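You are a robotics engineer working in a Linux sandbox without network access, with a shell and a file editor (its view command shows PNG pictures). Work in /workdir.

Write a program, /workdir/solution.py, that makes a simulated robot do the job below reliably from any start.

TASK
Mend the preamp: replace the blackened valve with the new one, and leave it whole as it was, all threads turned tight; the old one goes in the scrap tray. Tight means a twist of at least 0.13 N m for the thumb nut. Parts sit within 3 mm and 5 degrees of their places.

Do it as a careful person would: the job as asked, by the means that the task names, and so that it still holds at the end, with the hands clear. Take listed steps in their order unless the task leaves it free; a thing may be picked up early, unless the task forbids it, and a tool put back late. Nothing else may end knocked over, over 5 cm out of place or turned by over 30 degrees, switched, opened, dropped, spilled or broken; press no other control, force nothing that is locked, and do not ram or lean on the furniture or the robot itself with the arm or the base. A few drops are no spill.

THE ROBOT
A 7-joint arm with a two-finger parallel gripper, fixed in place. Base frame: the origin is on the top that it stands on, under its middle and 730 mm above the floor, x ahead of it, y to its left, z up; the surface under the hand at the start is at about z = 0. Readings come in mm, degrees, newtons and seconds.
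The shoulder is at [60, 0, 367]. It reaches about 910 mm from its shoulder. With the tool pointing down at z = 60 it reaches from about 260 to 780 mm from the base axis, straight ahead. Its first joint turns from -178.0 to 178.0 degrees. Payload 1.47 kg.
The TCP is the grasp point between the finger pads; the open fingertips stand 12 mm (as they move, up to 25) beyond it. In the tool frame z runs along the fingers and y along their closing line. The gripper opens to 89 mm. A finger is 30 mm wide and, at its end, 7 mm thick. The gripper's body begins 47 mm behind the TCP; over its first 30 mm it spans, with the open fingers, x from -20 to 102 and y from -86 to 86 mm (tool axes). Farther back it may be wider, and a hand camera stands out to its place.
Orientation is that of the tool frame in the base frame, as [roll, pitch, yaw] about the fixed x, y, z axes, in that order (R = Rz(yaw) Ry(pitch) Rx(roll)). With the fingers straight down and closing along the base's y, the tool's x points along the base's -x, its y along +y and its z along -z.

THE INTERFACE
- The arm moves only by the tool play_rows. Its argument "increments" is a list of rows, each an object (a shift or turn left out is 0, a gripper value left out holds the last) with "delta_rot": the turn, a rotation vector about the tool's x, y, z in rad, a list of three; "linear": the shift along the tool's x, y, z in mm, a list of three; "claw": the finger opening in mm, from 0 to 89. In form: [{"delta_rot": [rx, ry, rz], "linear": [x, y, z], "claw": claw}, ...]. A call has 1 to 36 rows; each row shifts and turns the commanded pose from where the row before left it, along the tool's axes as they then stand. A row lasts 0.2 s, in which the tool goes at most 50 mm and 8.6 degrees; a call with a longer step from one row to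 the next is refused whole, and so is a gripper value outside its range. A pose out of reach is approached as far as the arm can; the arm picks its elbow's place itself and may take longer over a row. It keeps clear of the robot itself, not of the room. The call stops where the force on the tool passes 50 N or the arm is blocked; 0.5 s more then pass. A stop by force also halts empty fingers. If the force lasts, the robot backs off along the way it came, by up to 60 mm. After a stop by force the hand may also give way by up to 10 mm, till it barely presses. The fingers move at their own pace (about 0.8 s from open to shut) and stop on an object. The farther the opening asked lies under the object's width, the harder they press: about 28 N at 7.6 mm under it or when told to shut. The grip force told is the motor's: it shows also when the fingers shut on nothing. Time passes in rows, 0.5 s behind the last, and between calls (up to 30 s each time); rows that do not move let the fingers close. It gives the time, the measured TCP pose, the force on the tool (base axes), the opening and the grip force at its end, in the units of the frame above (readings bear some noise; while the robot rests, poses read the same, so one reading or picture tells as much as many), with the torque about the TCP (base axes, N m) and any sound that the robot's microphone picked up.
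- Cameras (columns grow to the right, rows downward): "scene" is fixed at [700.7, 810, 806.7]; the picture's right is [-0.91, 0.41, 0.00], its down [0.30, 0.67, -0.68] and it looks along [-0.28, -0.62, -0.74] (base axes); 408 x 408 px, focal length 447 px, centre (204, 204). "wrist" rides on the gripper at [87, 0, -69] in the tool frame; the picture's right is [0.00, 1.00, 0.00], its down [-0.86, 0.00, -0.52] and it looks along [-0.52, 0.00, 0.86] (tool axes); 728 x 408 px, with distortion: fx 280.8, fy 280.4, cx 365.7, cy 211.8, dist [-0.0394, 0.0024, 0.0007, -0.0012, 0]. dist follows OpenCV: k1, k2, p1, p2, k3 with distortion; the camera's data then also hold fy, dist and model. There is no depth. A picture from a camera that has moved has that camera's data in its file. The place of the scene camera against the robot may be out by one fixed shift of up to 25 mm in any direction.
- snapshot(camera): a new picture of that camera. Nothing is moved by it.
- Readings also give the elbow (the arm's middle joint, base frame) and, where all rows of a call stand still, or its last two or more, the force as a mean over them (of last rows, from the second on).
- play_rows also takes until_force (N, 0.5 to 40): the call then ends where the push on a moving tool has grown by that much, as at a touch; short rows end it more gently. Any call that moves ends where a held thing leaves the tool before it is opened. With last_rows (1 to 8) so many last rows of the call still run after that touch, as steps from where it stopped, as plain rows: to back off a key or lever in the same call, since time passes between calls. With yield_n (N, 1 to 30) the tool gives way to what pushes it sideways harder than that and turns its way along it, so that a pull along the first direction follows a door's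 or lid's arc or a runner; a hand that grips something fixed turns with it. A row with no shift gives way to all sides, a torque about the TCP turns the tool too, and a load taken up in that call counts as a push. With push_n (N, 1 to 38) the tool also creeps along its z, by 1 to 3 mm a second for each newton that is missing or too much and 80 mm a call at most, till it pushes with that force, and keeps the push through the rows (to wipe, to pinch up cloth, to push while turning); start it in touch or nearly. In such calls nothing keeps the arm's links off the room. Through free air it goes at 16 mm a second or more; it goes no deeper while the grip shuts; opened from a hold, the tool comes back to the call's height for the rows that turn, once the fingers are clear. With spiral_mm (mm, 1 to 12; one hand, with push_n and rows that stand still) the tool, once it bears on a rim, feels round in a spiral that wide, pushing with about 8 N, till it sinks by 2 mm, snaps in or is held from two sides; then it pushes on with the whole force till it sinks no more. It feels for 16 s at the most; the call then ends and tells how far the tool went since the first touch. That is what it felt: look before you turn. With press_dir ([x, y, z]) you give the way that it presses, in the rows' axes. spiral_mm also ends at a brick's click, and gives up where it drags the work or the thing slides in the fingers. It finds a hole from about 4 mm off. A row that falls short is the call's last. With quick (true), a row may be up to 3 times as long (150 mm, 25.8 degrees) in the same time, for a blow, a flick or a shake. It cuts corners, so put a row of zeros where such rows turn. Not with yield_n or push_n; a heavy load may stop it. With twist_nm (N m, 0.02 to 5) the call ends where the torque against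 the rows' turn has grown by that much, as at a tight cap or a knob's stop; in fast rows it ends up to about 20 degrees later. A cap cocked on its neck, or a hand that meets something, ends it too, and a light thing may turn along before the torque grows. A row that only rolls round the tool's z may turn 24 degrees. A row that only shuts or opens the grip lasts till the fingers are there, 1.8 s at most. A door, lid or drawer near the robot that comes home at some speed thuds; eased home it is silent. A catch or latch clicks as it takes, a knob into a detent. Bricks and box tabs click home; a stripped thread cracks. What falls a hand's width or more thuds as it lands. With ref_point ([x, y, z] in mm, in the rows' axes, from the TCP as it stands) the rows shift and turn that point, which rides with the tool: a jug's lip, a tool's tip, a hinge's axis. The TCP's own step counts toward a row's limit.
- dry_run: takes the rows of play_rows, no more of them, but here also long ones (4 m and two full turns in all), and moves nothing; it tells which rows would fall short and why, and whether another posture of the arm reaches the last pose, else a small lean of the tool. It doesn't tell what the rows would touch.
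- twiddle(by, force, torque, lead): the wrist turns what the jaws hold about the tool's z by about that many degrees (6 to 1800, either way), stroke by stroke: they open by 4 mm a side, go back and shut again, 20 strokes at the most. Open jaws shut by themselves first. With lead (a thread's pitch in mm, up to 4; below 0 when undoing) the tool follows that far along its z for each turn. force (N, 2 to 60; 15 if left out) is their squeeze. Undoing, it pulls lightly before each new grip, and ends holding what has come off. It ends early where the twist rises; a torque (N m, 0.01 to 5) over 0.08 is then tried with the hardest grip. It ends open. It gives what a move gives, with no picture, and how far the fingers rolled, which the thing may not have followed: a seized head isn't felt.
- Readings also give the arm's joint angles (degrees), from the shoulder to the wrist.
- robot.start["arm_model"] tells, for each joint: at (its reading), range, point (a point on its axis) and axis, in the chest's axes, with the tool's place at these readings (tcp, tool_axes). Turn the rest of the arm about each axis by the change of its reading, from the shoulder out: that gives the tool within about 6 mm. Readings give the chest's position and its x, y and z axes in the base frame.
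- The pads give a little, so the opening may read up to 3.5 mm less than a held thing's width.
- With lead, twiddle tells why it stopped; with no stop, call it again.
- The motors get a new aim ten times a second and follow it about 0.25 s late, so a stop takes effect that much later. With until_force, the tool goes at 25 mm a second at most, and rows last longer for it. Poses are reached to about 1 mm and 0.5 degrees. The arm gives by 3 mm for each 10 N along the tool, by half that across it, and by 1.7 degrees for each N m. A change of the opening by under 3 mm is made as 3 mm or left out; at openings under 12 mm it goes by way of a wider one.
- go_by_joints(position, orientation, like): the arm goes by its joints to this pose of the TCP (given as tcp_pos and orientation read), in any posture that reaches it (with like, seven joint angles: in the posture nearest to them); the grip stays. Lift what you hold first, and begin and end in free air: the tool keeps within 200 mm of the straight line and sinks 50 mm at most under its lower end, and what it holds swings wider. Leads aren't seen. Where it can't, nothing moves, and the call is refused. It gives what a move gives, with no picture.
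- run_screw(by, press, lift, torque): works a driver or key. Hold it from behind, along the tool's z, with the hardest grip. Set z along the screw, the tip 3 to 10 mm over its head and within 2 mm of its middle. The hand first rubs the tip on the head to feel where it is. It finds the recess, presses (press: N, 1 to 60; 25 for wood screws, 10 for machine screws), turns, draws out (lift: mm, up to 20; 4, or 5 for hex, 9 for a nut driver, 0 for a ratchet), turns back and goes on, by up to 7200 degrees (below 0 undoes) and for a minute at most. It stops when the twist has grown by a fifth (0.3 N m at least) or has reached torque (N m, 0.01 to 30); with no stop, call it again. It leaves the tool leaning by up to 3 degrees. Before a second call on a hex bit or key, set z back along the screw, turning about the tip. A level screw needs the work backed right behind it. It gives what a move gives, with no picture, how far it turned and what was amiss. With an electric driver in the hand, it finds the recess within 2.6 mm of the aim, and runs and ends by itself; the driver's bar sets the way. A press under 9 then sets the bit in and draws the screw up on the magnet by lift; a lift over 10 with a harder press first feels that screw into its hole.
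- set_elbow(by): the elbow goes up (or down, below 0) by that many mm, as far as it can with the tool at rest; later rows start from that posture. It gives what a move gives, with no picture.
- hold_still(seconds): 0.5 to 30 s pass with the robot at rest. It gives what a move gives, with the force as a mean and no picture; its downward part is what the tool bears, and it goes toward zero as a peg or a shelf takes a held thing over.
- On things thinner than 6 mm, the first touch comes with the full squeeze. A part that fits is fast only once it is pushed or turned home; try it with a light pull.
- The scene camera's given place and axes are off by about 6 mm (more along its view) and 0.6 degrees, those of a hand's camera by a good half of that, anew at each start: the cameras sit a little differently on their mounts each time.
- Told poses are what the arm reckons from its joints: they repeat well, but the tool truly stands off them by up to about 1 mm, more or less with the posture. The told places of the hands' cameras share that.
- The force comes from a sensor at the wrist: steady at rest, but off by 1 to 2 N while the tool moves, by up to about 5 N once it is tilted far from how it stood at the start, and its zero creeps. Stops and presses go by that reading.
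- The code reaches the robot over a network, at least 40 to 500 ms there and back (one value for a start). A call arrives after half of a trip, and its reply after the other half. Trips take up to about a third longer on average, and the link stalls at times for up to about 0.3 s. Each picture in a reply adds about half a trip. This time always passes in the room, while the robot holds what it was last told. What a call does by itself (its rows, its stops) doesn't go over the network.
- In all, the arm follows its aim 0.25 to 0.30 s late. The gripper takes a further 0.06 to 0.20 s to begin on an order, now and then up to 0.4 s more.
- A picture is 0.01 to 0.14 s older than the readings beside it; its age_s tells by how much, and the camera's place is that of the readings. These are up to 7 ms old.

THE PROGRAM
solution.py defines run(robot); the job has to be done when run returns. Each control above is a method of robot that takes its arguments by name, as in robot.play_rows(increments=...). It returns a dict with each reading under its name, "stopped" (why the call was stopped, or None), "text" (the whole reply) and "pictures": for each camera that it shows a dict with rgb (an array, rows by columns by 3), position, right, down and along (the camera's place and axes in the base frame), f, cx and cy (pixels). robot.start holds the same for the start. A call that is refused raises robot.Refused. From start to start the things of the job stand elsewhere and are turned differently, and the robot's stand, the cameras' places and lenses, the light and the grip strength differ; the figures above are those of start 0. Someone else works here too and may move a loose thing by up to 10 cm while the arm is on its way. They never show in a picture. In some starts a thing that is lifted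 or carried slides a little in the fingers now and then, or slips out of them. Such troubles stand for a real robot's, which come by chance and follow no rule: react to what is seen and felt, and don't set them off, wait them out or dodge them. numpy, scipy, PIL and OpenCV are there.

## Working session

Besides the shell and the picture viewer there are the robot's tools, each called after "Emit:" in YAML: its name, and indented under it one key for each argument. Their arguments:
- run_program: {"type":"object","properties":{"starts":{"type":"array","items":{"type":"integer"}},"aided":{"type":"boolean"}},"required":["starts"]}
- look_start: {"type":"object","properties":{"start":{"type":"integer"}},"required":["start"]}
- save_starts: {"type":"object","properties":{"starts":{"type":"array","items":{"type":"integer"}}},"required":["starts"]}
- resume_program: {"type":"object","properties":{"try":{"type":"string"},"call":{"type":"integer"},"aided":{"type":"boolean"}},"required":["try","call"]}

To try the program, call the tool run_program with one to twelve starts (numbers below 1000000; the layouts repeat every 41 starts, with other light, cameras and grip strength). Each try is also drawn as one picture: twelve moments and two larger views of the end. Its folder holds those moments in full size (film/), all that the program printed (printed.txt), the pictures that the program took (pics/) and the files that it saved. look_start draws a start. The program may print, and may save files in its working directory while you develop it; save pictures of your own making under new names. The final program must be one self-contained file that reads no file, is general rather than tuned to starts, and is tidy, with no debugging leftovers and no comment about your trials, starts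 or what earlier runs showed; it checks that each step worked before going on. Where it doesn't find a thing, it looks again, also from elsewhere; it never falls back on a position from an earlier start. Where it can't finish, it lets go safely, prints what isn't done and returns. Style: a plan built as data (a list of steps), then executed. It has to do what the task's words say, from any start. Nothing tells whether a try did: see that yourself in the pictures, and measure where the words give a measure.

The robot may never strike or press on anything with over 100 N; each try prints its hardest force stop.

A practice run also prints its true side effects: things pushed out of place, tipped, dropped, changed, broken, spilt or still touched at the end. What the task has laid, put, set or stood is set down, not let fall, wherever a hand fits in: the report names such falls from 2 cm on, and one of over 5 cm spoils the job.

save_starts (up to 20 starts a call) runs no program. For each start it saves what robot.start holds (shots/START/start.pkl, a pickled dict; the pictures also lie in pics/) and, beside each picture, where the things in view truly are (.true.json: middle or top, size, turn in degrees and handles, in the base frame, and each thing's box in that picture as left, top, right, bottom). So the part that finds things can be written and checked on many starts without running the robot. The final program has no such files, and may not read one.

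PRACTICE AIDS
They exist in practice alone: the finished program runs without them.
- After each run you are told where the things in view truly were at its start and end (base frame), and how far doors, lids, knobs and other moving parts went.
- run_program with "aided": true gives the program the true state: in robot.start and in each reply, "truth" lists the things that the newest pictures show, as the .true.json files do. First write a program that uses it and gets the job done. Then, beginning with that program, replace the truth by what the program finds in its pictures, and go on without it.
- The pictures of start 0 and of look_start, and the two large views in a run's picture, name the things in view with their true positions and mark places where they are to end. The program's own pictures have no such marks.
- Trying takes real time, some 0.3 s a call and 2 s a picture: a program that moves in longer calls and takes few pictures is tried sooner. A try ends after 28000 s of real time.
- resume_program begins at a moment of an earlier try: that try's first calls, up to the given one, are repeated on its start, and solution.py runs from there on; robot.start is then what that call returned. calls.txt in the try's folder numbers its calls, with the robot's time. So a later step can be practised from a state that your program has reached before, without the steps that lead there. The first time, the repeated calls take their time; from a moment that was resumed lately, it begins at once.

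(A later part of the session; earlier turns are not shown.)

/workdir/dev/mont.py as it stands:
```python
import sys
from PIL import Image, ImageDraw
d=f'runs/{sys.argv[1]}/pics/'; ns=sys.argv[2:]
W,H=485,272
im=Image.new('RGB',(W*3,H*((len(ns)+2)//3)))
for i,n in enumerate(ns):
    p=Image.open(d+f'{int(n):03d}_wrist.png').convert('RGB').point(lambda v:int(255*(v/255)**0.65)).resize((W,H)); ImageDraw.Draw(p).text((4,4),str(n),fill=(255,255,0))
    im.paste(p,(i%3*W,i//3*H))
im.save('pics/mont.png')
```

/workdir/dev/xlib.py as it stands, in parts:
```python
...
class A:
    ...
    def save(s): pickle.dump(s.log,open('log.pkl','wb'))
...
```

```bash
cd /workdir && for s in 176 425 430; do echo "--- $s"; W=260 dev/gt 067_start$s | head -24; done
```

```text
--- 176

== flip 15(1) 0.92  SG True [342.06 270.85 10.09] 135.16 
#179 317.10 grip<shut_on<close_on [403.5,210.0,29.6] gap 43.90  
   FAILED the robot refused: it found no way there; nothing moved
#190 344.90 grip<release<set_down [384.9,215.2,24.5] gap 59.50 
== put the guard back 16(1) 0.63(1) 0.63(45) 0.42(45) 0.60  SG True [361.58 300.42 9.77] -75.43  
   FAILED the guard doesn't lie as it did(1) 0.93  SG True [361.07 300.32 7.99] -75.41(1) 0.95  SG True [361.79 300.26 9.87] -75.50 
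#219 403.80 grip<shut_on<close_on [383.1,216.6,30.7] gap 43.90 
#232 437.40 grip<release<set_down [275.6,318.6,24.5] gap 59.50(1) 0.29(1) 0.29(45) 0.51(45) 0.53(45) 0.49(45) 0.49(45) 0.46(45) 0.47(45) 0.45(45) 0.45(45) 0.31(45) 0.31  SG False 
   FAILED the guard isn't where it was(1) 0.49(1) 0.45(45) 0.50(45) 0.45(45) 0.36(45) 0.33(45) 0.44(45) 0.43(45) 0.42(45) 0.39(45) 0.42(45) 0.40  SG False(1) 0.45(1) 0.43(45) 0.38(45) 0.34(45) 0.30(45) 0.27(45) 0.24(45) 0.26(45) 0.34(45) 0.30(45) 0.31(45) 0.32
   FAILED the guard isn't where it was(1) 0.63(1) 0.54(45) 0.52(45) 0.45(45) 0.37(45) 0.34(45) 0.34(45) 0.35(45) 0.44(45) 0.44  SG True [341.66 243.81 20.5 ] 138.29(1) 0.25(1) 0.21(45) 0.53(45) 0.55(45) 0.49(45) 0.54(45) 0.50(45) 0.50(45) 0.38(45) 0.43(45) 0.4
   FAILED the guard doesn't lie as it did(1) 0.41(45) 0.45(45) 0.41(45) 0.45(45) 0.41(45) 0.33  SG False(1) 0.45(1) 0.53(45) 0.50(45) 0.51(45) 0.45(45) 0.41(45) 0.56(45) 0.52(45) 0.38(45) 0.37(45) 0.32(45) 0.29  SG False 
   FAILED the guard isn't where it was(1) 0.42(1) 0.40(45) 0.53(45) 0.47(45) 0.45(45) 0.40(45) 0.46(45) 0.43(45) 0.30(45) 0.27  SG False(1) 0.38(1) 0.41(45) 0.40(45) 0.38  SG False(1) 0.41(1) 0.37(45) 0.55(45) 0.48(45) 0.46(45) 0.38(45) 0.43(45) 0.40(45) 0.41(
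#333 697.10 grip<shut_on<close_on [344.3,247.5,44.7] gap 27.10  
   FAILED the jaws missed the guard(1) 0.15(45) 0.39(45) 0.39  SG False(1) 0.05(1) 0.10  SG False 
   FAILED the guard isn't where it was(1) 0.15(1) 0.15(45) 0.39(45) 0.39(45) 0.32(45) 0.36(45) 0.44(45) 0.40(45) 0.45(45) 0.46  SG False(1) 0.10(1) 0.12(45) 0.31(45) 0.32(45) 0.28(45) 0.30(45) 0.22(45) 0.25  SG False(1) 0.09(1) 0.09  SG False(1) 0.10(1) 0.09  
   FAILED can't find the guard

--- 425

== flip 7(1) 0.95  SG True [576.25 198.25 10.34] 149.95 
#176 357.60 grip<shut_on<close_on [576.4,198.5,25.8] gap 44.10  
   FAILED the arm didn't get there: the held thing left the tool; the commanded pose is now the measured one 
   FAILED the guard slipped out of the jaws(1) 0.18(1) 0.18(45) 0.83(1) 0.93  SG True [533.51 123.1 8.74] 148.42(1) 0.95  SG True [534.21 123. 10.08] 148.29  
   FAILED the fingers met something at the guard(1) 0.94  SG True [533.74 123.33 8.27] 148.46(1) 0.93  SG True [534.5 122.62 9.93] 148.42  
   FAILED the fingers met something at the guard(1) 0.96  SG True [533.46 123.35 8.28] 148.42(1) 0.91  SG True [534.55 123. 10.18] 148.46  
   FAILED the fingers met something at the guard(1) 0.92  SG True [533.38 123.24 8.89] 148.41(1) 0.95  SG True [534.39 122.67 10.18] 148.47  
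   FAILED the fingers met something at the guard(1) 0.94  SG True [533.56 123.3 8.99] 148.33(1) 0.92  SG True [534.2 123. 10.62] 148.43  
   FAILED the fingers met something at the guard(1) 0.96  SG True [533.54 123.14 8.88] 148.36(1) 0.87(1) 0.35(45) 0.47(45) 0.58(45) 0.49(45) 0.56(45) 0.65(45) 0.65(45) 0.49(45) 0.56(45) 0.54(45) 0.61  SG True [534.79 122.83 10.42] 148.23  
   FAILED the fingers met something at the guard(1) 0.96  SG True [533.66 123.24 8.45] 148.47(1) 0.96  SG True [534.51 123.06 10.18] 148.59  
   FAILED the fingers met something at the guard

--- 430

== flip 6(1) 0.03(1) 0.02(7) 0.86(45) 0.66(1) 0.96 SG True [372. 430.31 10.4 ] -134.60(1) 0.98  SG True [371.79 430.54 10.65] -134.61(1) 0.98  SG True [371.99 429.91 10.52] -134.63 
#189 320.10 grip<shut_on<close_on [311.7,368.3,30.3] gap 43.90  
   FAILED there is no room to set the guard down 
   FAILED the robot refused: it found no way there; nothing moved
#202 343.10 grip<release<set_down [353.2,317.8,30.7] gap 59.60(1) 0.95  SG True [414.27 380. 10.31] -135.15(1) 0.99  SG True [414.06 378.55 10.52] -135.16 
#224 378.90 grip<shut_on<close_on [352.8,318.1,29.9] gap 43.90  
   FAILED there is no room to set the guard down
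#236 398.70 grip<release<set_down [353.2,317.1,30.4] gap 59.60(1) 0.91  SG True [414.27 378.95 10.55] -135.19(1) 0.97  SG True [414.22 377.79 10.6 ] -135.25 
#258 435.00 grip<shut_on<close_on [414.3,378.0,26.0] gap 43.90 
#269 452.20 grip<release<set_down [413.9,360.0,26.6] gap 59.60(1) 0.95  SG True [413.87 359.42 10.92] -120.10 
#278 469.10 grip<shut_on<close_on [370.4,284.7,30.1] gap 43.90  
   FAILED there is no room to set the guard down 
   FAILED the robot refused: it found no way there; nothing moved
#291 491.20 grip<release<set_down [353.1,317.5,30.7] gap 59.60(1) 0.93  SG True [413.6 380.01 10.27] -134.98(1) 0.97  SG True [413.39 378.71 10.7 ] -135.05 
#313 525.60 grip<shut_on<close_on [413.3,378.3,26.0] gap 43.90 
#324 544.10 grip<release<set_down [414.3,360.0,26.6] gap 59.60(1) 0.95  SG True [414.72 359.92 10.72] -120.05 
#333 561.30 grip<shut_on<close_on [371.9,285.3,30.4] gap 43.90  
   FAILED there is no room to set the guard down 
   FAILED the robot refused: it found no way there; nothing moved
#346 583.30 grip<release<set_down [354.1,317.5,31.3] gap 59.60(1) 0.95  SG True [414.42 379.8 10.7 ] -135.09(1) 0.97  SG True [414.14 378.29 10.68] -135.08 
#368 616.20 grip<shut_on<close_on [414.4,378.1,26.3] gap 43.90 
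#379 633.20 grip<release<set_down [414.4,378.3,27.0] gap 59.60(1) 0.99  SG True [414.94 378.3 10.61] -135.13 
#388 649.40 grip<shut_on<close_on [354.3,317.4,30.1] gap 43.90  
```

```bash
cd /workdir && ls runs/067_start176 runs/067_start176/film && python3 dev/mont.py 067 176 425 430 && cat dev/mont.py; W=170 dev/ctx 067 176 '^#232' 14 2
```

```text
runs/067_start176:
calls.txt
film
film.png
pics
printed.txt
solution.py
trace.txt
views.pkl

runs/067_start176/film:
00_0s.png
01_47s.png
02_72s.png
03_110s.png
04_158s.png
05_219s.png
06_274s.png
07_390s.png
08_570s.png
09_742s.png
10_829s.png
11_925s.png
#219 403.80 grip<shut_on<close_on [383.1,216.6,30.7] az 104.60 q7 -154 F [-0.1,0.4,0.2] Mz 0.00 gap 43.90 
 hold [64.24 -0. 61.32] [-179.97 30.09 -179.95]
#220 405.20 pick_up<fetch<turn_guard_over [383.4,217.0,40.4] az 104.60 q7 -152 F [-0.1,0.2,-0.7] Mz -0.01 gap 43.90 
#221 406.20 pick_up<fetch<turn_guard_over [388.3,194.6,69.0] az 104.60 q7 -147 F [0.0,0.3,-0.8] Mz -0.01 gap 43.90 
#222 409.10 turn_guard_over<fit_guard [388.8,194.1,230.0] az 104.60 q7 -118 F [-0.1,0.1,-0.8] Mz -0.02 gap 43.90 
#223 410.90 travel<turn_guard_over<fit_guard [388.6,194.5,389.6] az 104.50 q7 -101 F [0.3,0.2,-1.2] Mz 0.00 gap 43.90 
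#224 412.70 swing<swing<travel [332.7,116.9,304.8] az 122.70 q7 -72 F [-0.1,0.2,-0.8] Mz 0.00 gap 43.90 
#225 414.60 swing<swing<travel [414.2,179.2,389.8] az 137.00 q7 -44 F [0.1,-0.4,-0.8] Mz 0.03 gap 43.90 
#226 421.80 touch<touch<travel uf10 [414.2,179.3,230.1] az 136.90 q7 -22 F [0.0,-0.2,-0.3] Mz 0.03 gap 43.90 
#227 429.70 turn_guard_over<fit_guard [284.3,309.4,93.8] az 135.10 q7 -29 F [-0.1,-0.1,1.3] Mz -0.04 gap 43.90 
#228 432.00 turn_guard_over<fit_guard [275.5,318.9,41.2] az 135.20 q7 -49 F [-0.4,0.6,1.1] Mz 0.00 gap 43.90 
#229 433.10 touch<touch<set_down uf5 [276.0,318.7,34.8] az 135.20 q7 -48 F [-0.2,0.1,1.1] Mz -0.02 gap 43.90 
#230 435.30 touch<touch<set_down uf3.0 [275.3,319.0,24.0] az 135.30 q7 -46 F [0.3,0.0,-0.1] Mz 0.00 gap 43.90 STOP touch@8
#231 436.10 release<set_down<turn_guard_over [275.6,318.7,24.5] az 135.20 q7 -47 F [-0.4,0.6,0.5] Mz -0.01 gap 43.90 
#232 437.40 grip<release<set_down [275.6,318.6,24.5] az 135.20 q7 -47 F [0.0,0.2,0.1] Mz 0.00 gap 59.50 
#233 438.90 release<set_down<turn_guard_over [275.1,318.6,69.1] az 135.30 q7 -55 F [0.0,0.1,0.1] Mz 0.00 gap 59.50 
#234 440.30 travel<approach<pick_up [275.4,317.8,180.0] az 135.20 q7 -82 F [-0.1,0.3,0.2] Mz -0.01 gap 59.50 Traceback (most recent call last):
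  File "/workdir/dev/mont.py", line 7, in <module>
    p=Image.open(d+f'{int(n):03d}_wrist.png').convert('RGB').point(lambda v:int(255*(v/255)**0.65)).resize((W,H)); ImageDraw.Draw(p).text((4,4),str(n),fill=(255,255,0))
      ~~~~~~~~~~^^^^^^^^^^^^^^^^^^^^^^^^^^^^^
    fp = builtins.open(filename, "rb")
FileNotFoundError: [Errno 2] No such file or directory: 'runs/067/pics/176_wrist.png'
```

View /workdir/pics/mont.png

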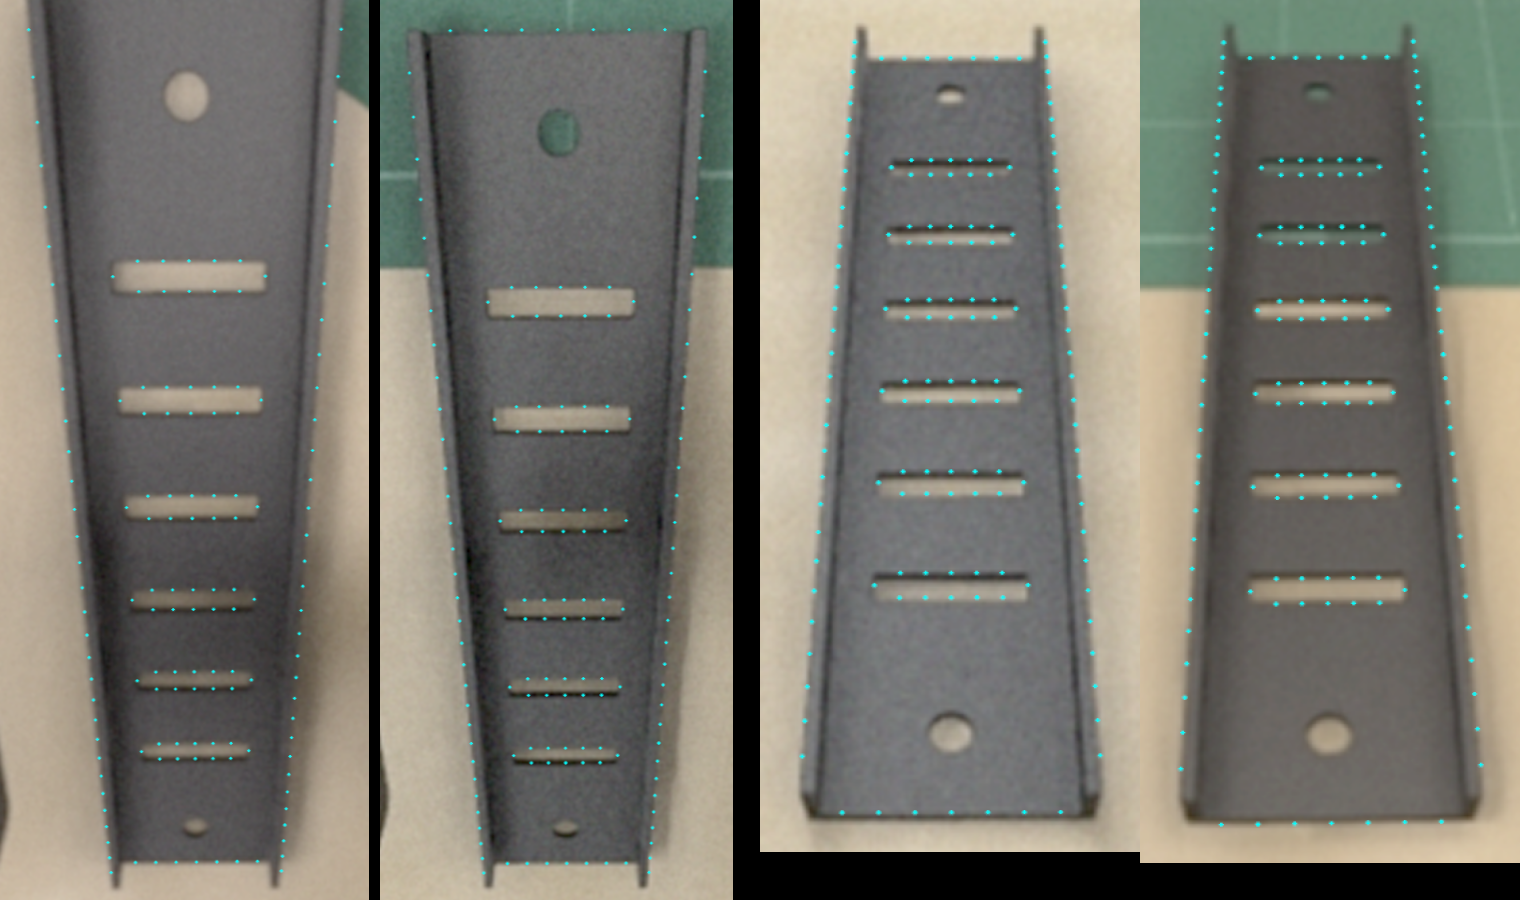

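```bash
cd /workdir && cat dev/mont.py; grep -n "wrist\|pic" runs/067_start176/calls.txt | head -3; sed -n '228,240p' runs/067_start176/calls.txt | cut -c1-150; ls runs/067_start176/pics | grep wrist.png | tr '\n' ' ' | cut -c1-900; echo; W=170 dev/ctx 067 425 'fingers met' 8 1; W=170 dev/ctx 067 430 'no room' 6 8
```

```text
import sys
from PIL import Image, ImageDraw
d=f'runs/{sys.argv[1]}/pics/'; ns=sys.argv[2:]
W,H=485,272
im=Image.new('RGB',(W*3,H*((len(ns)+2)//3)))
for i,n in enumerate(ns):
    p=Image.open(d+f'{int(n):03d}_wrist.png').convert('RGB').point(lambda v:int(255*(v/255)**0.65)).resize((W,H)); ImageDraw.Draw(p).text((4,4),str(n),fill=(255,255,0))
    im.paste(p,(i%3*W,i//3*H))
im.save('pics/mont.png')
228 433.1 s play_rows
229 435.3 s play_rows
230 436.1 s play_rows
231 437.4 s play_rows
232 438.9 s play_rows
233 440.3 s play_rows
234 442.0 s go_by_joints
235 447.1 s play_rows
236 448.3 s hold_still
237 448.4 s snapshot
238 454.1 s play_rows
239 457.0 s play_rows
240 459.0 s play_rows
000_wrist.png 005_wrist.png 008_wrist.png 012_wrist.png 015_wrist.png 020_wrist.png 025_wrist.png 029_wrist.png 034_wrist.png 040_wrist.png 104_wrist.png 115_wrist.png 176_wrist.png 188_wrist.png 199_wrist.png 210_wrist.png 232_wrist.png 239_wrist.png 242_wrist.png 245_wrist.png 248_wrist.png 254_wrist.png 278_wrist.png 285_wrist.png 288_wrist.png 291_wrist.png 294_wrist.png 298_wrist.png 301_wrist.png 307_wrist.png 313_wrist.png 316_wrist.png 319_wrist.png 322_wrist.png 328_wrist.png 334_wrist.png 337_wrist.png 340_wrist.png 344_wrist.png 349_wrist.png 356_wrist.png 359_wrist.png 362_wrist.png 365_wrist.png 369_wrist.png 372_wrist.png 377_wrist.png 387_wrist.png 390_wrist.png 393_wrist.png 396_wrist.png 401_wrist.png 408_wrist.png 411_wrist.png 414_wrist.png 417_wrist.png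 420_wrist.png 423_wrist.png 427_wrist.png 430_wrist.png 433_wrist.png 436_wrist.png 439_wrist.png 442_wrist.png 446_

 fit 214 match 0.80 moved [-0.1 0.13 -0.25] [ 0. -0.04 0.14]
 fit 214 match 0.78 moved [-0.09 0.14 -0.38] [-0.01 0.01 -0.07]
 fit 214 match 0.80 moved [-0.1 0.13 -0.25] [ 0. -0.04 0.14]
 fit 214 match 0.78 moved [-0.09 0.14 -0.38] [-0.01 0.01 -0.07]
 seen guard True [534.21 123. 10.08] 148.29 
#201 407.20 come_down<close_on<pick_up [534.9,124.4,64.6] az -31.60 q7 46 F [-4.3,1.6,11.9] Mz -0.16 gap 60.90 
#202 408.70 touch<touch<come_down uf6 [535.4,124.0,64.8] az -31.90 q7 46 F [-0.1,0.9,1.6] Mz 0.01 gap 60.00 STOP touch@3
#203 410.00 come_down<close_on<pick_up [533.3,123.5,69.6] az -31.80 q7 46 F [-0.1,0.8,-0.2] Mz 0.02 gap 59.70 
 FAILED the fingers met something at the guard
#204 411.30 grip<get_clear<recover [533.9,122.7,70.1] az -31.80 q7 46 F [-0.2,0.8,-0.5] Mz 0.02 gap 73.50 
#187 315.90 come_down<close_on<pick_up [300.8,356.5,58.7] az 45.50 q7 146 F [-0.2,0.2,0.3] Mz -0.02 gap 59.60 
#188 318.30 touch<touch<come_down uf6 [311.8,368.2,30.2] az 45.50 q7 146 F [-0.1,-0.1,0.5] Mz 0.01 gap 59.60 
#189 320.10 grip<shut_on<close_on [311.7,368.3,30.3] az 45.50 q7 146 F [0.0,0.0,0.6] Mz 0.00 gap 43.90 
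 hold [64.66 -0. 60.35] [-179.89 30.17 -179.79]
#190 321.10 pick_up<fetch<turn_guard_over [311.6,368.4,40.2] az 45.50 q7 144 F [0.2,-0.1,-0.7] Mz 0.01 gap 43.90 
#191 322.10 pick_up<fetch<turn_guard_over [296.1,352.0,68.7] az 45.50 q7 146 F [0.0,0.4,-0.7] Mz -0.02 gap 43.90 
 FAILED there is no room to set the guard down
#192 324.90 touch<touch<get_clear uf15 [279.9,335.7,108.2] az 45.50 q7 143 F [0.2,0.0,-0.9] Mz 0.01 gap 43.90 
#193 327.10 travel<set_on_bench<put_aside [279.9,336.4,180.3] az 45.50 q7 103 F [-0.1,-0.1,-0.8] Mz 0.00 gap 43.90 
#194 REFUSED it found no way there; nothing moved {'position': [353.0,317.0,180.0],'like': [52.0,2.0,0.0,160.0,15.0,-12.0,-9.0],'orientation': [180.0,-30.0,45.0]} from [3
 FAILED the robot refused: it found no way there; nothing moved
#195 330.40 swing<travel<set_on_bench [351.8,317.8,181.0] az 44.90 q7 59 F [-0.2,0.0,-0.9] Mz -0.01 gap 43.90 
#196 335.40 touch<touch<travel uf10 [352.7,317.6,75.5] az 44.90 q7 57 F [0.0,-0.1,-0.7] Mz 0.01 gap 43.90 
#198 look
#199 338.90 touch<touch<set_down uf5 [352.8,317.5,39.7] az 44.90 q7 57 F [0.0,0.0,-0.8] Mz 0.01 gap 43.90 
```

```bash
cd /workdir && python3 dev/mont.py 067_start176 199 210 232 239 242 245 && cp pics/mont.png pics/mA.png; ls runs/067_start425/pics | grep wrist.png | tr '\n' ' ' | cut -c1-500; echo; W=170 dev/ctx 067 425 'the held thing left' 10 1; W=170 dev/ctx 067 176 '^#190' 14 1
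```

```text
000_wrist.png 005_wrist.png 009_wrist.png 012_wrist.png 016_wrist.png 021_wrist.png 026_wrist.png 031_wrist.png 036_wrist.png 042_wrist.png 108_wrist.png 120_wrist.png 177_wrist.png 189_wrist.png 200_wrist.png 211_wrist.png 225_wrist.png 229_wrist.png 232_wrist.png 235_wrist.png 241_wrist.png 251_wrist.png 254_wrist.png 257_wrist.png 260_wrist.png 266_wrist.png 276_wrist.png 279_wrist.png 282_wrist.png 285_wrist.png 291_wrist.png 300_wrist.png 304_wrist.png 307_wrist.png 310_wrist.png 316_wrist.

 fit 214 match 0.79 moved [-0.16 0.09 -0.24] [-0. -0.04 -0.05]
 fit 214 match 0.82 moved [ 0.12 -0.04 0.17] [-0.01 -0.06 -0.03]
 seen guard True [576.25 198.25 10.34] 149.95 
#174 352.80 come_down<close_on<pick_up [576.2,198.2,59.6] az -29.80 q7 50 F [-0.2,0.3,-0.4] Mz 0.02 gap 59.70 
#175 355.50 touch<touch<come_down uf6 [576.5,198.6,25.7] az -29.80 q7 50 F [-0.2,0.4,-0.4] Mz 0.02 gap 59.70 
#176 357.60 grip<shut_on<close_on [576.4,198.5,25.8] az -30.10 q7 50 F [-0.2,0.4,-0.2] Mz 0.02 gap 44.10 
 hold [-0. -0. 15.46] [180. 0.13 179.95]
#177 359.10 pick_up<seize<fetch [575.9,198.4,35.3] az -30.10 q7 50 F [0.0,0.6,-1.3] Mz 0.02 gap 44.10 
#178 360.40 pick_up<seize<fetch [576.4,198.2,71.1] az -30.10 q7 50 F [0.0,0.5,-1.2] Mz 0.02 gap 44.10 
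#179 362.80 travel<set_on_bench<put_aside [575.7,197.8,179.6] az -30.10 q7 51 F [-0.1,0.3,-0.7] Mz 0.01 gap 38.70 heard: thud
#180 363.70 swing<travel<set_on_bench [576.0,197.8,179.8] az -30.10 q7 51 F [-0.1,0.6,-0.2] Mz 0.01 gap 0.00 STOP the held thing left the tool 
 FAILED the arm didn't get there: the held thing left the tool
#178 315.30 touch<touch<come_down uf6 [402.9,210.6,29.6] az 135.20 q7 -151 F [0.0,0.0,-0.1] Mz 0.00 gap 59.50 
#179 317.10 grip<shut_on<close_on [403.5,210.0,29.6] az 135.20 q7 -151 F [-0.2,-0.3,0.8] Mz 0.07 gap 43.90 
 hold [65.13 -0. 60.13] [179.95 -30.03 0.1 ]
#180 318.20 pick_up<fetch<turn_guard_over [403.4,210.1,39.5] az 135.30 q7 -150 F [-0.1,0.0,-1.1] Mz -0.01 gap 43.90 
#181 319.20 pick_up<fetch<turn_guard_over [418.9,193.8,68.5] az 135.30 q7 -148 F [0.0,-0.1,-1.1] Mz -0.01 gap 43.90 
#182 321.70 turn_guard_over [419.0,194.6,229.6] az 135.20 q7 -136 F [0.0,0.1,-0.9] Mz -0.02 gap 43.90 
#183 REFUSED it found no way there; nothing moved {'position': [333.0,405.0,230.0],'like': [29.0,20.0,0.0,138.0,100.0,77.0,22.0],'orientation': [-180.0,82.0,-75.0]} from 
 FAILED the robot refused: it found no way there; nothing moved
#184 329.80 swing<travel<turn_guard_over [333.9,405.7,229.4] az -75.10 q7 21 F [0.1,0.0,-1.0] Mz 0.01 gap 43.90 
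#185 337.60 turn_guard_over [381.4,227.9,93.0] az -75.00 q7 40 F [0.1,0.1,0.4] Mz -0.02 gap 43.90 
#186 339.90 turn_guard_over [384.7,215.4,39.6] az -75.20 q7 81 F [0.0,-0.2,0.7] Mz 0.01 gap 43.90 
#187 341.00 touch<touch<set_down uf5 [384.5,215.5,33.4] az -75.20 q7 80 F [-0.1,0.1,0.3] Mz -0.01 gap 43.90 
#188 343.00 touch<touch<set_down uf3.0 [385.1,215.3,23.8] az -75.20 q7 79 F [-0.2,0.4,0.6] Mz 0.02 gap 43.90 STOP touch@7
#189 343.90 release<set_down<turn_guard_over [385.1,215.3,23.8] az -75.20 q7 79 F [-0.2,0.3,0.4] Mz 0.00 gap 43.90 
#190 344.90 grip<release<set_down [384.9,215.2,24.5] az -75.20 q7 79 F [-0.1,0.0,0.0] Mz -0.01 gap 59.50 
#191 346.40 release<set_down<turn_guard_over [384.2,215.0,69.2] az -75.20 q7 86 F [-0.1,-0.1,-0.2] Mz 0.00 gap 59.50 
```

View /workdir/pics/mA.png

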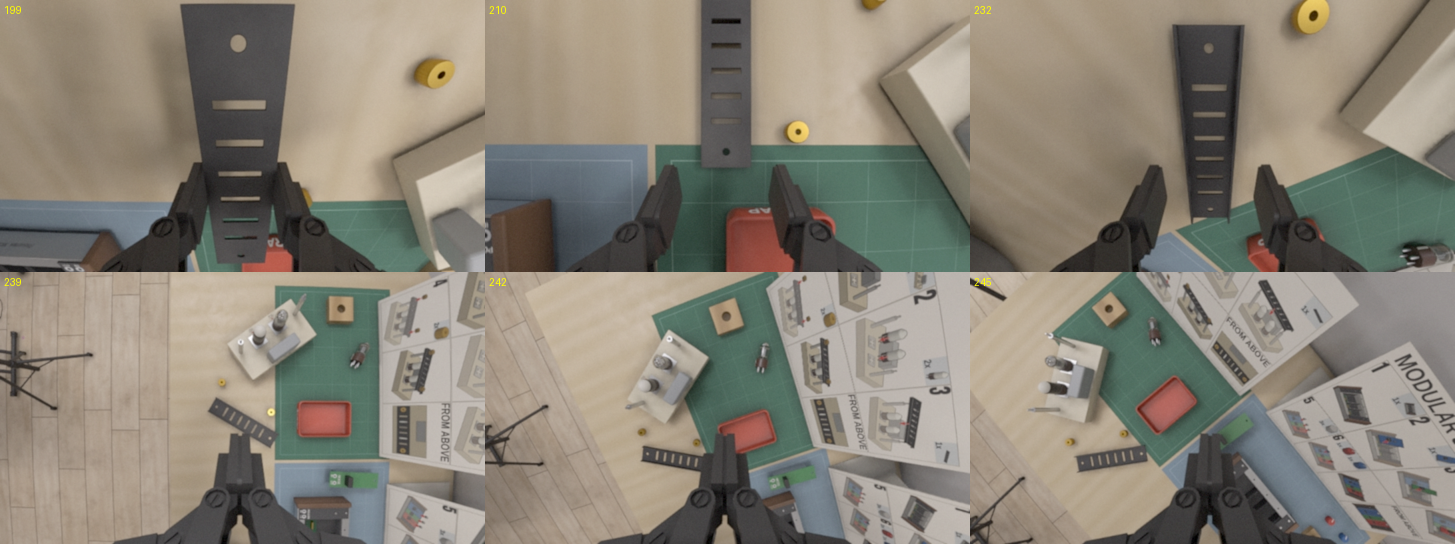

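```bash
cd /workdir && python3 dev/mont.py 067_start176 254 278 285 288 301 307 && cp pics/mont.png pics/mA.png; python3 dev/mont.py 067_start425 211 225 229 232 235 241; python3 -c "
from PIL import Image
a=Image.open('pics/mA.png');b=Image.open('pics/mont.png');c=Image.new('RGB',(a.width,a.height*2));c.paste(a,(0,0));c.paste(b,(0,a.height));c.save('pics/mA.png')"
```

```text
(no output)
```

View /workdir/pics/mA.png

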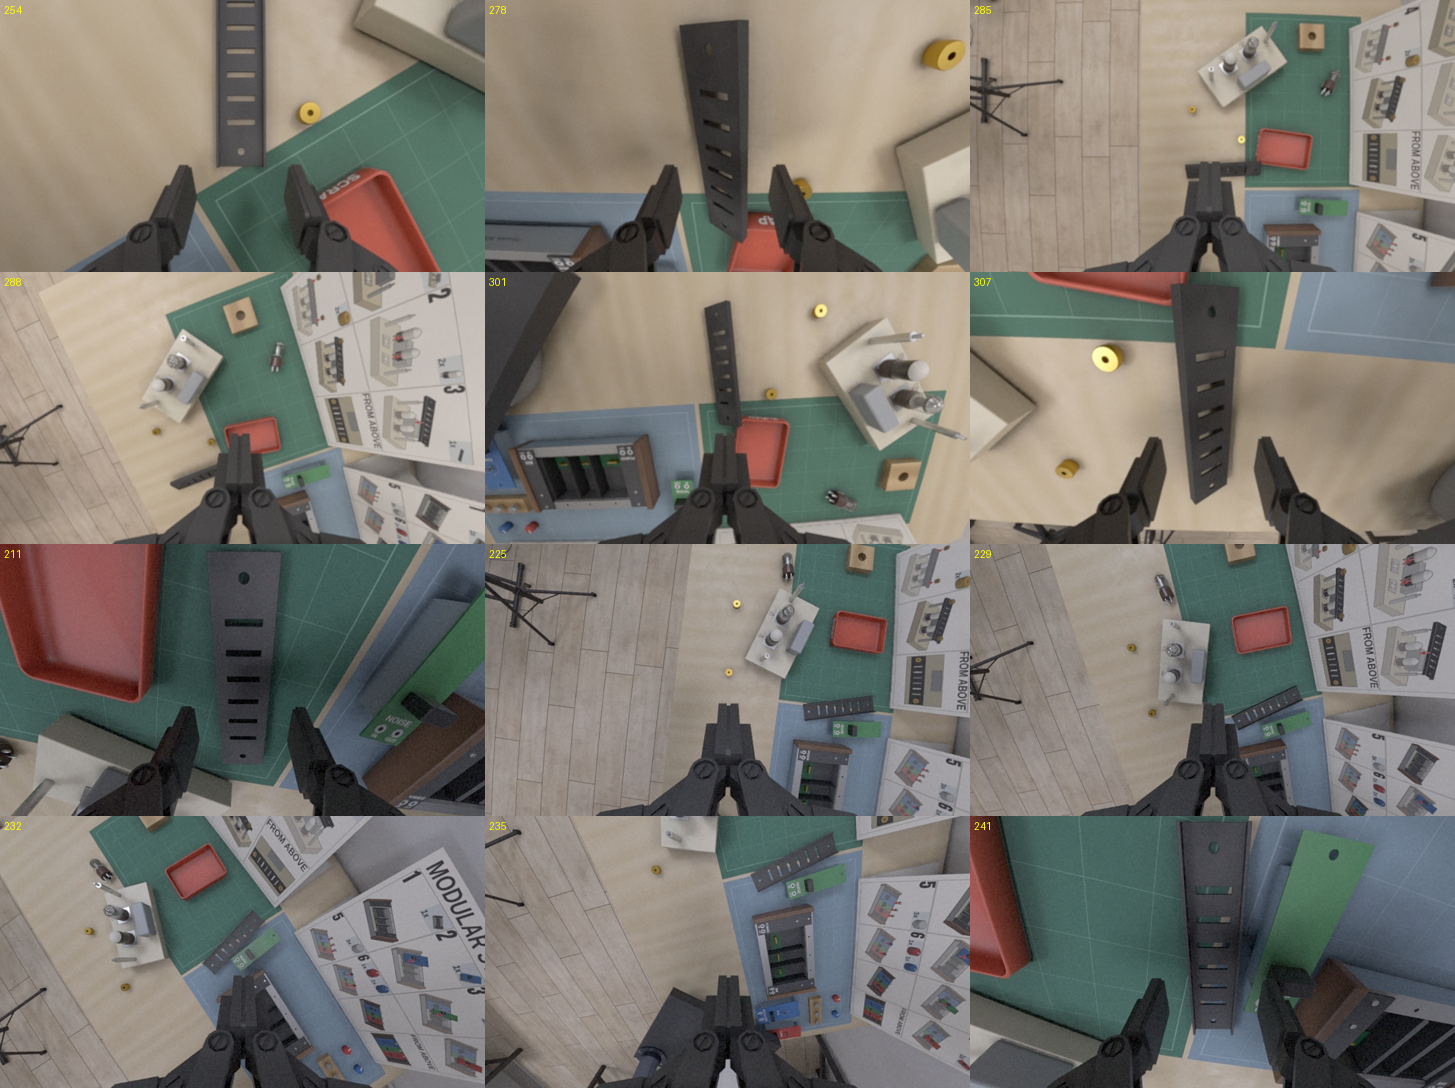

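```bash
cd /workdir && grep -B3 "fingers met" runs/067_start425/trace.txt | grep "come_down uf6" | cut -c1-140; cat src/14_ground.py | sed -n 1,95p; grep -n "def distance" -A16 src/16_bench.py
```

```text
# ------------------------------------------------------------------ the bench

class Ground:
    """A map of the bench: where it is bare, and how high whatever else stands on it may be.

    What the views don't show is taken from the map before, or else counts as cluttered.
    """

    CELL, SIZE, WORKING_ROOM = 5.0, 440, 200.0
    LEVELS = (0, 25, 55, 80, 110, 140, 170, 200, 235, 275)

    def __init__(self, sight, things, before=None):
        axis = (np.arange(self.SIZE) - self.SIZE / 2) * self.CELL
        self.cells = grid(axis, axis, 0)
        like = {name: self.mapped(sight.each((name,), self.cells)[0] > 0.4).any(0)
                for name in ("wood", "mat", "cloth", "beech", "paper")}
        seen = self.mapped(sight.each(("wood",), self.cells)[1] > 0.5)
        hidden = self.mapped(np.array([self.hidden(view, things) for view in sight.views]))
        shown = (seen & ~hidden).any(0)
        clutter = ~(like["wood"] | like["mat"] | like["cloth"]) & (shown | ~seen.any(0))
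        if before:
            like = {name: np.where(shown, like[name], before.like[name]) for name in like}
            clutter = np.where(shown, clutter, before.clutter)
        self.like, self.clutter = like, clutter
        clutter = ndimage.binary_opening(clutter, np.ones((3, 3)))
        bulky = ndimage.binary_opening(clutter & ~like["beech"], np.ones((6, 6)))
        stand = self.mapped((np.abs(self.cells[:, 0] + 12) < 190) & (np.abs(self.cells[:, 1]) < 178))
        self.heights = np.max([25.0 * clutter, 55.0 * bulky, 110.0 * stand], 0)

        # Leaflets lean back from one side of the mat, and the bench's working room lies across from them.
        # The floor looks like the bench's wood, so elsewhere the bench counts only as far as things stand on it.
        mat = self.cells[self.largest(like["mat"]).ravel()]
        middle, (length, width), angle = cv2.minAreaRect(mat[:, :2].astype(np.float32))
        feet = np.vstack([mat] + [pose(model.skin(60)) for model, pose in things])
        sides, reaches = [], np.zeros(4)
        for quarter, (ahead, aside) in enumerate([(length, width), (width, length)] * 2):
            side = flat_pose(middle, angle + 90 * quarter) @ Pose(vec(ahead / 2, 0, 0))
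            beyond, along, _ = self.mapped(side.local(self.cells).T)
            abreast = np.abs(along) < aside / 2 - 30
            sides.append(beyond)
            reaches[quarter] = max(reaches[quarter], side.local(feet)[:, 0].max() + 20)
            if (like["paper"] & clutter)[abreast & (np.abs(beyond - 150) < 150)].mean() > 0.25:
                foot = min((d for d in range(-80, 0, 5) if clutter[abreast & (np.abs(beyond - d) < 5)].mean() > 0.45),
                           default=0)
                slope = np.clip(1.45 * (beyond - foot) + 10, 0, 270)
                self.heights = np.maximum(self.heights, (abreast | clutter) * slope)
                reaches[quarter - 2] = max(reaches[quarter - 2], self.WORKING_ROOM)
        on_bench = np.all(np.array(sides) < reaches[:, None, None], 0)
        self.gaps = np.array([self.distances(self.heights > level) for level in self.LEVELS[:-1]])
        surface = ndimage.binary_closing(like["wood"] | like["mat"], np.ones((3, 3)))
        self.room = self.distances(~(surface & on_bench & (self.heights == 0)))

    def mapped(self, values):
        return values.reshape(*values.shape[:-1], self.SIZE, self.SIZE)

    def index(self, points):
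        index = np.round(points[..., :2] / self.CELL + self.SIZE / 2).astype(int).clip(0, self.SIZE - 1)
        return index[..., 0], index[..., 1]

    def distances(self, region):
        """For each cell, how far it lies from a region."""
        return cv2.distanceTransform((~region).astype(np.uint8), cv2.DIST_L2, 5).clip(0, 1e3) * self.CELL

    def hidden(self, view, things):
        """Which cells the view can't see for the things."""
        hidden = np.zeros(len(self.cells), bool)
        for model, pose in things:
            near = np.linalg.norm(self.cells - pose.p, axis=1) < 350
            hidden[near] |= model.hides(pose.local(view.camera.p), pose.local(self.cells[near]), grow=10)
        return hidden

    @staticmethod
    def largest(region):
        """The largest piece of a region, with its thin lines filled in."""
        solid = ndimage.binary_closing(ndimage.binary_opening(region, np.ones((3, 3))), iterations=2)
        labels, count = ndimage.label(solid)
        if not count:
            raise Failed("the mat is not to be seen")
        return labels == 1 + np.bincount(labels.ravel())[1:].argmax()

    def distance(self, points):
        """How far each point lies from whatever stands on the bench."""
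        index = self.index(points)
        return np.min([np.hypot(gaps[index], np.maximum(points[..., 2] - top, 0))
                       for gaps, top in zip(self.gaps, self.LEVELS[1:])], 0)

    def room_at(self, points):
        """How far the bare bench stretches round each point."""
        return self.room[self.index(points)]


93:    def distance(self, points, but=()):
94-        """How far points lie from all obstacles but some parts."""
95-        return np.min([self.ground.distance(points)] +
96-                      [model.distance(pose.local(points)) for model, pose in self.things(but)], 0)
97-
98-    def shows(self, part, pose, sight):
99-        """Whether a part at this pose would stand clear of the other things, and be in sight past them."""
100-        core = pose((part.model.skin(20) + part.model.middle) / 2)
101-        things = self.things([part, self.old] if part is self.tray else [part])
102-        if any((model.distance(other.local(core)) < 1).mean() > 0.25 for model, other in things):
103-            return False
104-        hidden = [[model.hides(other.local(view.camera.p), other.local(core), grow=1) for model, other in things]
105-                  for view in sight.views]
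106-        return not things or np.any(hidden, 1).mean(1).min() < 0.7
107-
108-    def supports(self, part, spots):
109-        """Some spots on the bench; for a part that may have been dropped, also those on top of other things.
```

```bash
cd /workdir && grep -v "fit 214\|^$\|search" runs/067_start425/trace.txt | grep -B3 "fingers met" | grep "come_down" | grep -v "uf6" | awk 'NR%1==0' | cut -c1-130; grep -v "fit 214\|^$\|search" runs/067_start425/trace.txt | grep -B4 "fingers met" | grep "uf6" | cut -c1-130; cat src/20_arm.py | sed -n 60,201p
```

```text
#201 407.20 come_down<close_on<pick_up  [534.9, 124.4, 64.6] az -31.60 q7 46 F [-4.3, 1.6, 11.9] Mz -0.16 gap 60.90  
#202 408.70 touch<touch<come_down {'until_force': 6} [535.4, 124.0, 64.8] az -31.90 q7 46 F [-0.1, 0.9, 1.6] Mz 0.01 gap 60.00 STO
#203 410.00 come_down<close_on<pick_up  [533.3, 123.5, 69.6] az -31.80 q7 46 F [-0.1, 0.8, -0.2] Mz 0.02 gap 59.70  
#224 453.90 come_down<close_on<pick_up  [544.4, 117.5, 64.9] az 148.50 q7 -149 F [0.5, 0.2, 7.2] Mz 0.03 gap 60.90  
#225 455.30 touch<touch<come_down {'until_force': 6} [544.1, 117.5, 64.9] az 148.40 q7 -149 F [-0.4, 0.6, 2.0] Mz 0.03 gap 60.30 S
#226 456.50 come_down<close_on<pick_up  [545.6, 115.8, 72.0] az 148.50 q7 -149 F [0.0, 0.6, -0.4] Mz 0.04 gap 60.00  
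#247 501.10 come_down<close_on<pick_up  [555.7, 110.0, 59.2] az 148.40 q7 -134 F [0.1, 0.7, -0.2] Mz 0.02 gap 59.70  
#248 502.90 touch<touch<come_down {'until_force': 6} [556.4, 109.1, 52.9] az 148.40 q7 -135 F [0.5, 0.2, 1.2] Mz 0.02 gap 59.70 ST
#249 504.10 come_down<close_on<pick_up  [555.1, 109.1, 69.7] az 148.40 q7 -135 F [0.2, 0.7, -0.1] Mz 0.02 gap 59.70  
#270 550.90 come_down<close_on<pick_up  [553.8, 110.3, 57.5] az 148.50 q7 -155 F [0.3, 1.2, 0.3] Mz 0.07 gap 59.70  
#271 553.10 touch<touch<come_down {'until_force': 6} [546.6, 115.3, 44.6] az 148.40 q7 -155 F [-1.0, 1.2, 1.6] Mz 0.03 gap 59.70 S
#272 554.40 come_down<close_on<pick_up  [560.5, 106.3, 67.7] az 148.50 q7 -155 F [-0.1, 0.8, -0.1] Mz 0.07 gap 59.70  
#293 599.40 come_down<close_on<pick_up  [547.4, 114.3, 60.3] az 148.30 q7 -89 F [0.2, 0.7, -0.2] Mz -0.02 gap 59.70  
#294 601.80 touch<touch<come_down {'until_force': 6} [552.5, 112.8, 45.7] az 148.30 q7 -88 F [0.4, 0.8, 0.7] Mz -0.01 gap 59.70 ST
#295 603.10 come_down<close_on<pick_up  [544.4, 116.4, 71.7] az 148.30 q7 -90 F [0.1, 0.8, -0.8] Mz -0.03 gap 59.70  
#316 650.10 come_down<close_on<pick_up  [548.8, 113.4, 60.4] az -31.50 q7 88 F [-0.1, 0.8, -0.4] Mz -0.02 gap 60.00  
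#317 652.40 touch<touch<come_down {'until_force': 6} [553.2, 111.5, 45.6] az -31.50 q7 89 F [0.2, 1.4, 0.3] Mz -0.04 gap 60.00 STO
#318 653.70 come_down<close_on<pick_up  [545.2, 115.8, 72.2] az -31.50 q7 87 F [0.3, 0.8, -0.4] Mz -0.03 gap 60.00  
#339 696.80 come_down<close_on<pick_up  [521.4, 131.5, 61.0] az -31.50 q7 30 F [0.4, 1.0, -0.2] Mz 0.05 gap 60.00  
#340 699.10 touch<touch<come_down {'until_force': 6} [517.0, 134.0, 45.3] az -31.60 q7 30 F [-0.5, 0.4, 1.1] Mz 0.02 gap 60.30 STO
#341 700.40 come_down<close_on<pick_up  [523.9, 129.3, 71.7] az -31.50 q7 30 F [0.0, 0.9, -0.3] Mz 0.04 gap 60.00  
        spins = turn_by(self.axes[6] @ self.tool.R * np.radians(self.at[6] - joints[:, 6:]))
        return np.array([pose(point) for pose, point in zip(poses, spins @ self.tool.local(self.points[5]))])

    def overhead(self, pose, height):
        """The pose raised to a height, and drawn in as far as that needs."""
        pose = pose.raised(max(height - pose.p[2], 0))
        wrist = pose.backed(self.WRIST).p - self.shoulder
        excess = np.hypot(*wrist[:2]) - np.sqrt(max(self.EASY_REACH ** 2 - wrist[2] ** 2, 0))
        return pose.shifted(-heading(azimuth(wrist)) * max(excess, 0))

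    def radius(self, p):
        return np.linalg.norm((p - self.shoulder)[..., :2], axis=-1)

    def bearing(self, p):
        return azimuth(p - self.shoulder)


class Arm:
    """The robot's controls, with a record of the pose that it was last told to take."""

    GIVE = vec(0.2, 0.2, 0.45)  # mm for each newton, with the tool upright

    def __init__(self, robot):
        self.robot, self.chain = robot, Chain(robot.start)
        self.note(robot.start)
        self.aim = self.pose
        self.mount = np.zeros(6)
        self.camera = self.pose.inv() @ View(robot.start["pictures"]["wrist"]).told

    def call(self, control, **arguments):
        try:
            self.note(control(**arguments))
        except self.robot.Refused as refusal:
            raise Failed(f"the robot refused: {refusal}") from None

    def note(self, reply):
        self.pose = Pose(vec(*reply["tcp_pos"]),
                         Rotation.from_euler("xyz", reply["orientation"], degrees=True).as_matrix())
        self.joints, self.force, self.moment = (vec(*reply[key]) for key in ("joint angles", "wrist_force", "moment"))
        self.gap, self.text, self.stopped = reply["finger_gap"], reply["text"], reply["stopped"]
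        self.lost = "left the" in (self.stopped or "")

    def play(self, poses, claw=None, **options):
        """Play a row for each pose, carrying over what rounding leaves; tell whether nothing stopped the arm."""
        rows, here = [], self.aim
        for pose in poses:
            shift, twist = here.local(pose.p).round(1), turn_between(here.R, pose.R).round(3)
            rows.append({"linear": shift.tolist(), "delta_rot": twist.tolist()})
            here = here.nudged(np.r_[shift, twist])
        if claw is not None:
            rows[0]["claw"] = float(claw)
        for first in range(0, len(rows), 36):
            self.call(self.robot.play_rows, increments=rows[first:first + 36], **options)
            if self.stopped:
                self.aim = self.pose
                return False
        self.aim = here
        return True

    def move(self, *goals, step=40.0, rest=0, **options):
        """Go in straight lines through some poses, and rest for some rows; tell whether nothing stopped the arm."""
        poses = []
        for start, goal in zip((self.aim, *goals), goals):
            way = start.way_to(goal)
            count = int(max(np.linalg.norm(way[:3]) / step, np.linalg.norm(way[3:]) / np.radians(8))) + 1
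            poses += [start.nudged(way * (i + 1) / count) for i in range(count)]
        return self.play(poses + poses[-1:] * rest, **options)

    def go(self, *goals, **options):
        """A move through free air."""
        if not self.move(*goals, **options):
            raise Failed(f"the arm was stopped on its way: {self.stopped}")

    def touch(self, goal, force=3.0, step=2.0):
        """Go gently toward a pose; tell whether something was met on the way."""
        start, way = self.aim, unit(goal.p - self.aim.p)
        if self.move(goal, step=step, until_force=force):
            return False
        self.aim = Pose(start.p + way * ((self.pose.p - start.p) @ way), goal.R)
        return True

    def settle(self, goal):
        """Go to a pose in free air, and take out most of what the readings still show of a miss."""
        self.go(goal, step=10)
        for _ in range(2):
            miss = goal.p - self.pose.p
            if np.linalg.norm(miss * (1, 1, 0.5)) < 0.7:
                break
            self.aim = self.aim.shifted(-0.6 * miss)
            self.go(goal)

    def roll(self, degrees, advance=0.0, **options):
        """Roll about the tool's axis while advancing along it."""
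        count = int(abs(degrees) / 23.5) + 1
        way = vec(0, 0, advance, 0, 0, np.radians(degrees))
        return self.play([self.aim.nudged(way * (i + 1) / count) for i in range(count)], **options)

    def grip(self, opening):
        self.play([self.aim], claw=opening)

    def press(self, force, **options):
        """Push down for a second or more, then let up; return whether something snapped home, and the torque felt."""
        self.play([self.aim] * 5, push_n=force, **options)
        heard, torque = self.text, self.moment[2]
        for _ in range(4):
            if np.linalg.norm(self.force) > 3.5:
                self.go(self.aim.shifted(self.GIVE * self.force))
                heard += self.text
        self.aim = self.pose
        return "snap" in heard, torque

    def twiddle(self, degrees, torque):
        """Turn a nut on by up to some degrees; tell whether the twist rose to the torque."""
        self.call(self.robot.twiddle, by=degrees, torque=torque, lead=PITCH, force=30)
        self.aim = self.pose
        return "rose to the torque" in self.text

    def swing(self, goal, joints):
        """Go to a pose by the joints, in stages if the way bends much, and by rows if that is refused."""
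        places, axes, _ = self.chain.forward(np.linspace(self.joints, joints, 13))
        way = list(map(Pose, places, axes))
        if np.linalg.norm(places[6] - places[::12].mean(0)) > 140 or places[6, 2] < places[::12, 2].min() - 25:
            self.swing(way[6], (self.joints + joints) / 2)
            return self.swing(goal, joints)
        try:
            self.call(self.robot.go_by_joints, position=goal.p.tolist(), like=joints.tolist(),
                      orientation=Rotation.from_matrix(goal.R).as_euler("xyz", degrees=True).tolist())
            self.aim = self.pose if self.stopped else goal
        except Failed:
            self.move(*way[1:-1], goal)
        if self.stopped or np.linalg.norm(self.pose.p - goal.p) > 10:
            raise Failed(f"the arm didn't get there: {self.stopped}")

    def look(self):
        """A view from the hand camera, placed by the tool's readings, with which its own data don't quite agree."""
        self.call(self.robot.hold_still, seconds=0.5)
        view = View(self.robot.snapshot(camera="wrist")["pictures"]["wrist"], self.mount)
        view.tool, view.told = self.pose, self.pose @ self.camera
        view.blinds.append((hand_model(self.gap), view.tool))
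        return view
```

```bash
cd /workdir && ls runs | grep "^06[5-7]" | tr '\n' ' '; echo; grep -A19 "def turn_guard_over" runs/066_start176/solution.py; grep -n "shunned\|headed_for" src/*.py; for d in runs/066_*; do echo $d $(grep -c . $d/printed.txt) $(head -c 300 $d/printed.txt | tr '\n' ' '); done
```

```text
065_start176 065_start400 065_start411 066_start176 066_start405 066_start409 066_start411 066_start414 066_start417 066_start420 066_start425 067_start176 067_start411 067_start414 067_start420 067_start425 067_start430 
    def turn_guard_over(self):
        """Hang the guard from one end and lay it on its other face, with the bench swinging it round in the jaws."""
        bench, guard = self.bench, self.bench.guard
        self.fetch(guard, [grip for station, angle in ((84, 180), (-84, 0))
                           for grip in low_grips(guard, (station,), (angle,), (62, 56), (0,))])
        pinch = Pose(vec(-12, 0, 17))
        arc = [Pose(turn("y", -angle) @ vec(180, 0, 0) * (1.15, 1, 1) + (-123, 0, 6), downward(0, -min(angle, 55)))
               @ pinch.inv() for angle in range(90, -1, -15)]
        hanging, lying = bench.grasp, arc[-1].inv() @ GUARD_FLAT.offset
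        try:
            bench.grasp = lying
            place = self.best_place([downward(angle) for angle in AROUND], GUARD_FLAT, arc[0]) @ arc[-1].inv()
        finally:
            bench.grasp = hanging
        self.go(self.chain.overhead(self.arm.aim, CRUISE))
        self.travel(self.chain.overhead(place @ arc[0], CRUISE))
        self.go(*(place @ pose for pose in arc[:-1]), (place @ arc[-1]).raised(15), step=8)
        bench.grasp, guard.posture = lying, GUARD_FLAT
        self.set_down(place @ arc[-1])

src/30_hand.py:34:        self.headed_for, self.shunned = self.arm.aim, []
src/30_hand.py:180:            for bad in self.shunned:
src/30_hand.py:192:        self.headed_for, gap = goal, max(arm.gap, claw or 0)
src/40_job.py:16:        centre, first = preamp.pose.p * (1, 1, 0), (135, 155, 115)[len(self.shunned) % 3]
src/40_job.py:478:        self.shunned.append(self.headed_for)
runs/066_start176 1 The preamp is mended.
runs/066_start405 4 Trying to take off the left thumb nut: the left thumb nut slipped out of the jaws. Trying to take off the right thumb nut: the right thumb nut slipped out of the jaws. Trying to put the guard back: the guard doesn't lie as it did. The preamp is mended.
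runs/066_start409 2 Trying to put the guard back: the guard doesn't lie as it did. The preamp is mended.
runs/066_start411 5 Trying to put the guard back: the guard slipped out of the jaws. Trying to put the guard back: the guard doesn't lie as it did. Trying to put the guard back: the guard doesn't lie as it did. Trying to put the guard back: the guard doesn't lie as it did. The preamp is mended.
runs/066_start414 6 Trying to put the guard back: the guard doesn't lie as it did. Trying to put the guard back: the guard doesn't lie as it did. Trying to put the guard back: the guard doesn't lie as it did. Trying to put the guard back: the guard slipped out of the jaws. Trying to put the guard back: the guard doesn'
runs/066_start417 3 Trying to put the guard back: the guard doesn't lie as it did. Trying to put the guard back: the jaws missed the guard. The preamp is mended.
runs/066_start420 4 Trying to flip: the guard slipped out of the jaws. Trying to flip: the arm was stopped on its way: stopped in row 2: the arm was blocked (arm near the robot's body); the commanded pose is now the measured one. Trying to flip: the guard slipped out of the jaws. The preamp is mended.
runs/066_start425 7 Trying to flip: there is no room to set the guard down. Trying to flip: there is no room to set the guard down. Trying to flip: there is no room to set the guard down. Trying to flip: there is no room to set the guard down. Trying to flip: there is no room to set the guard down. Trying to flip: ther
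```

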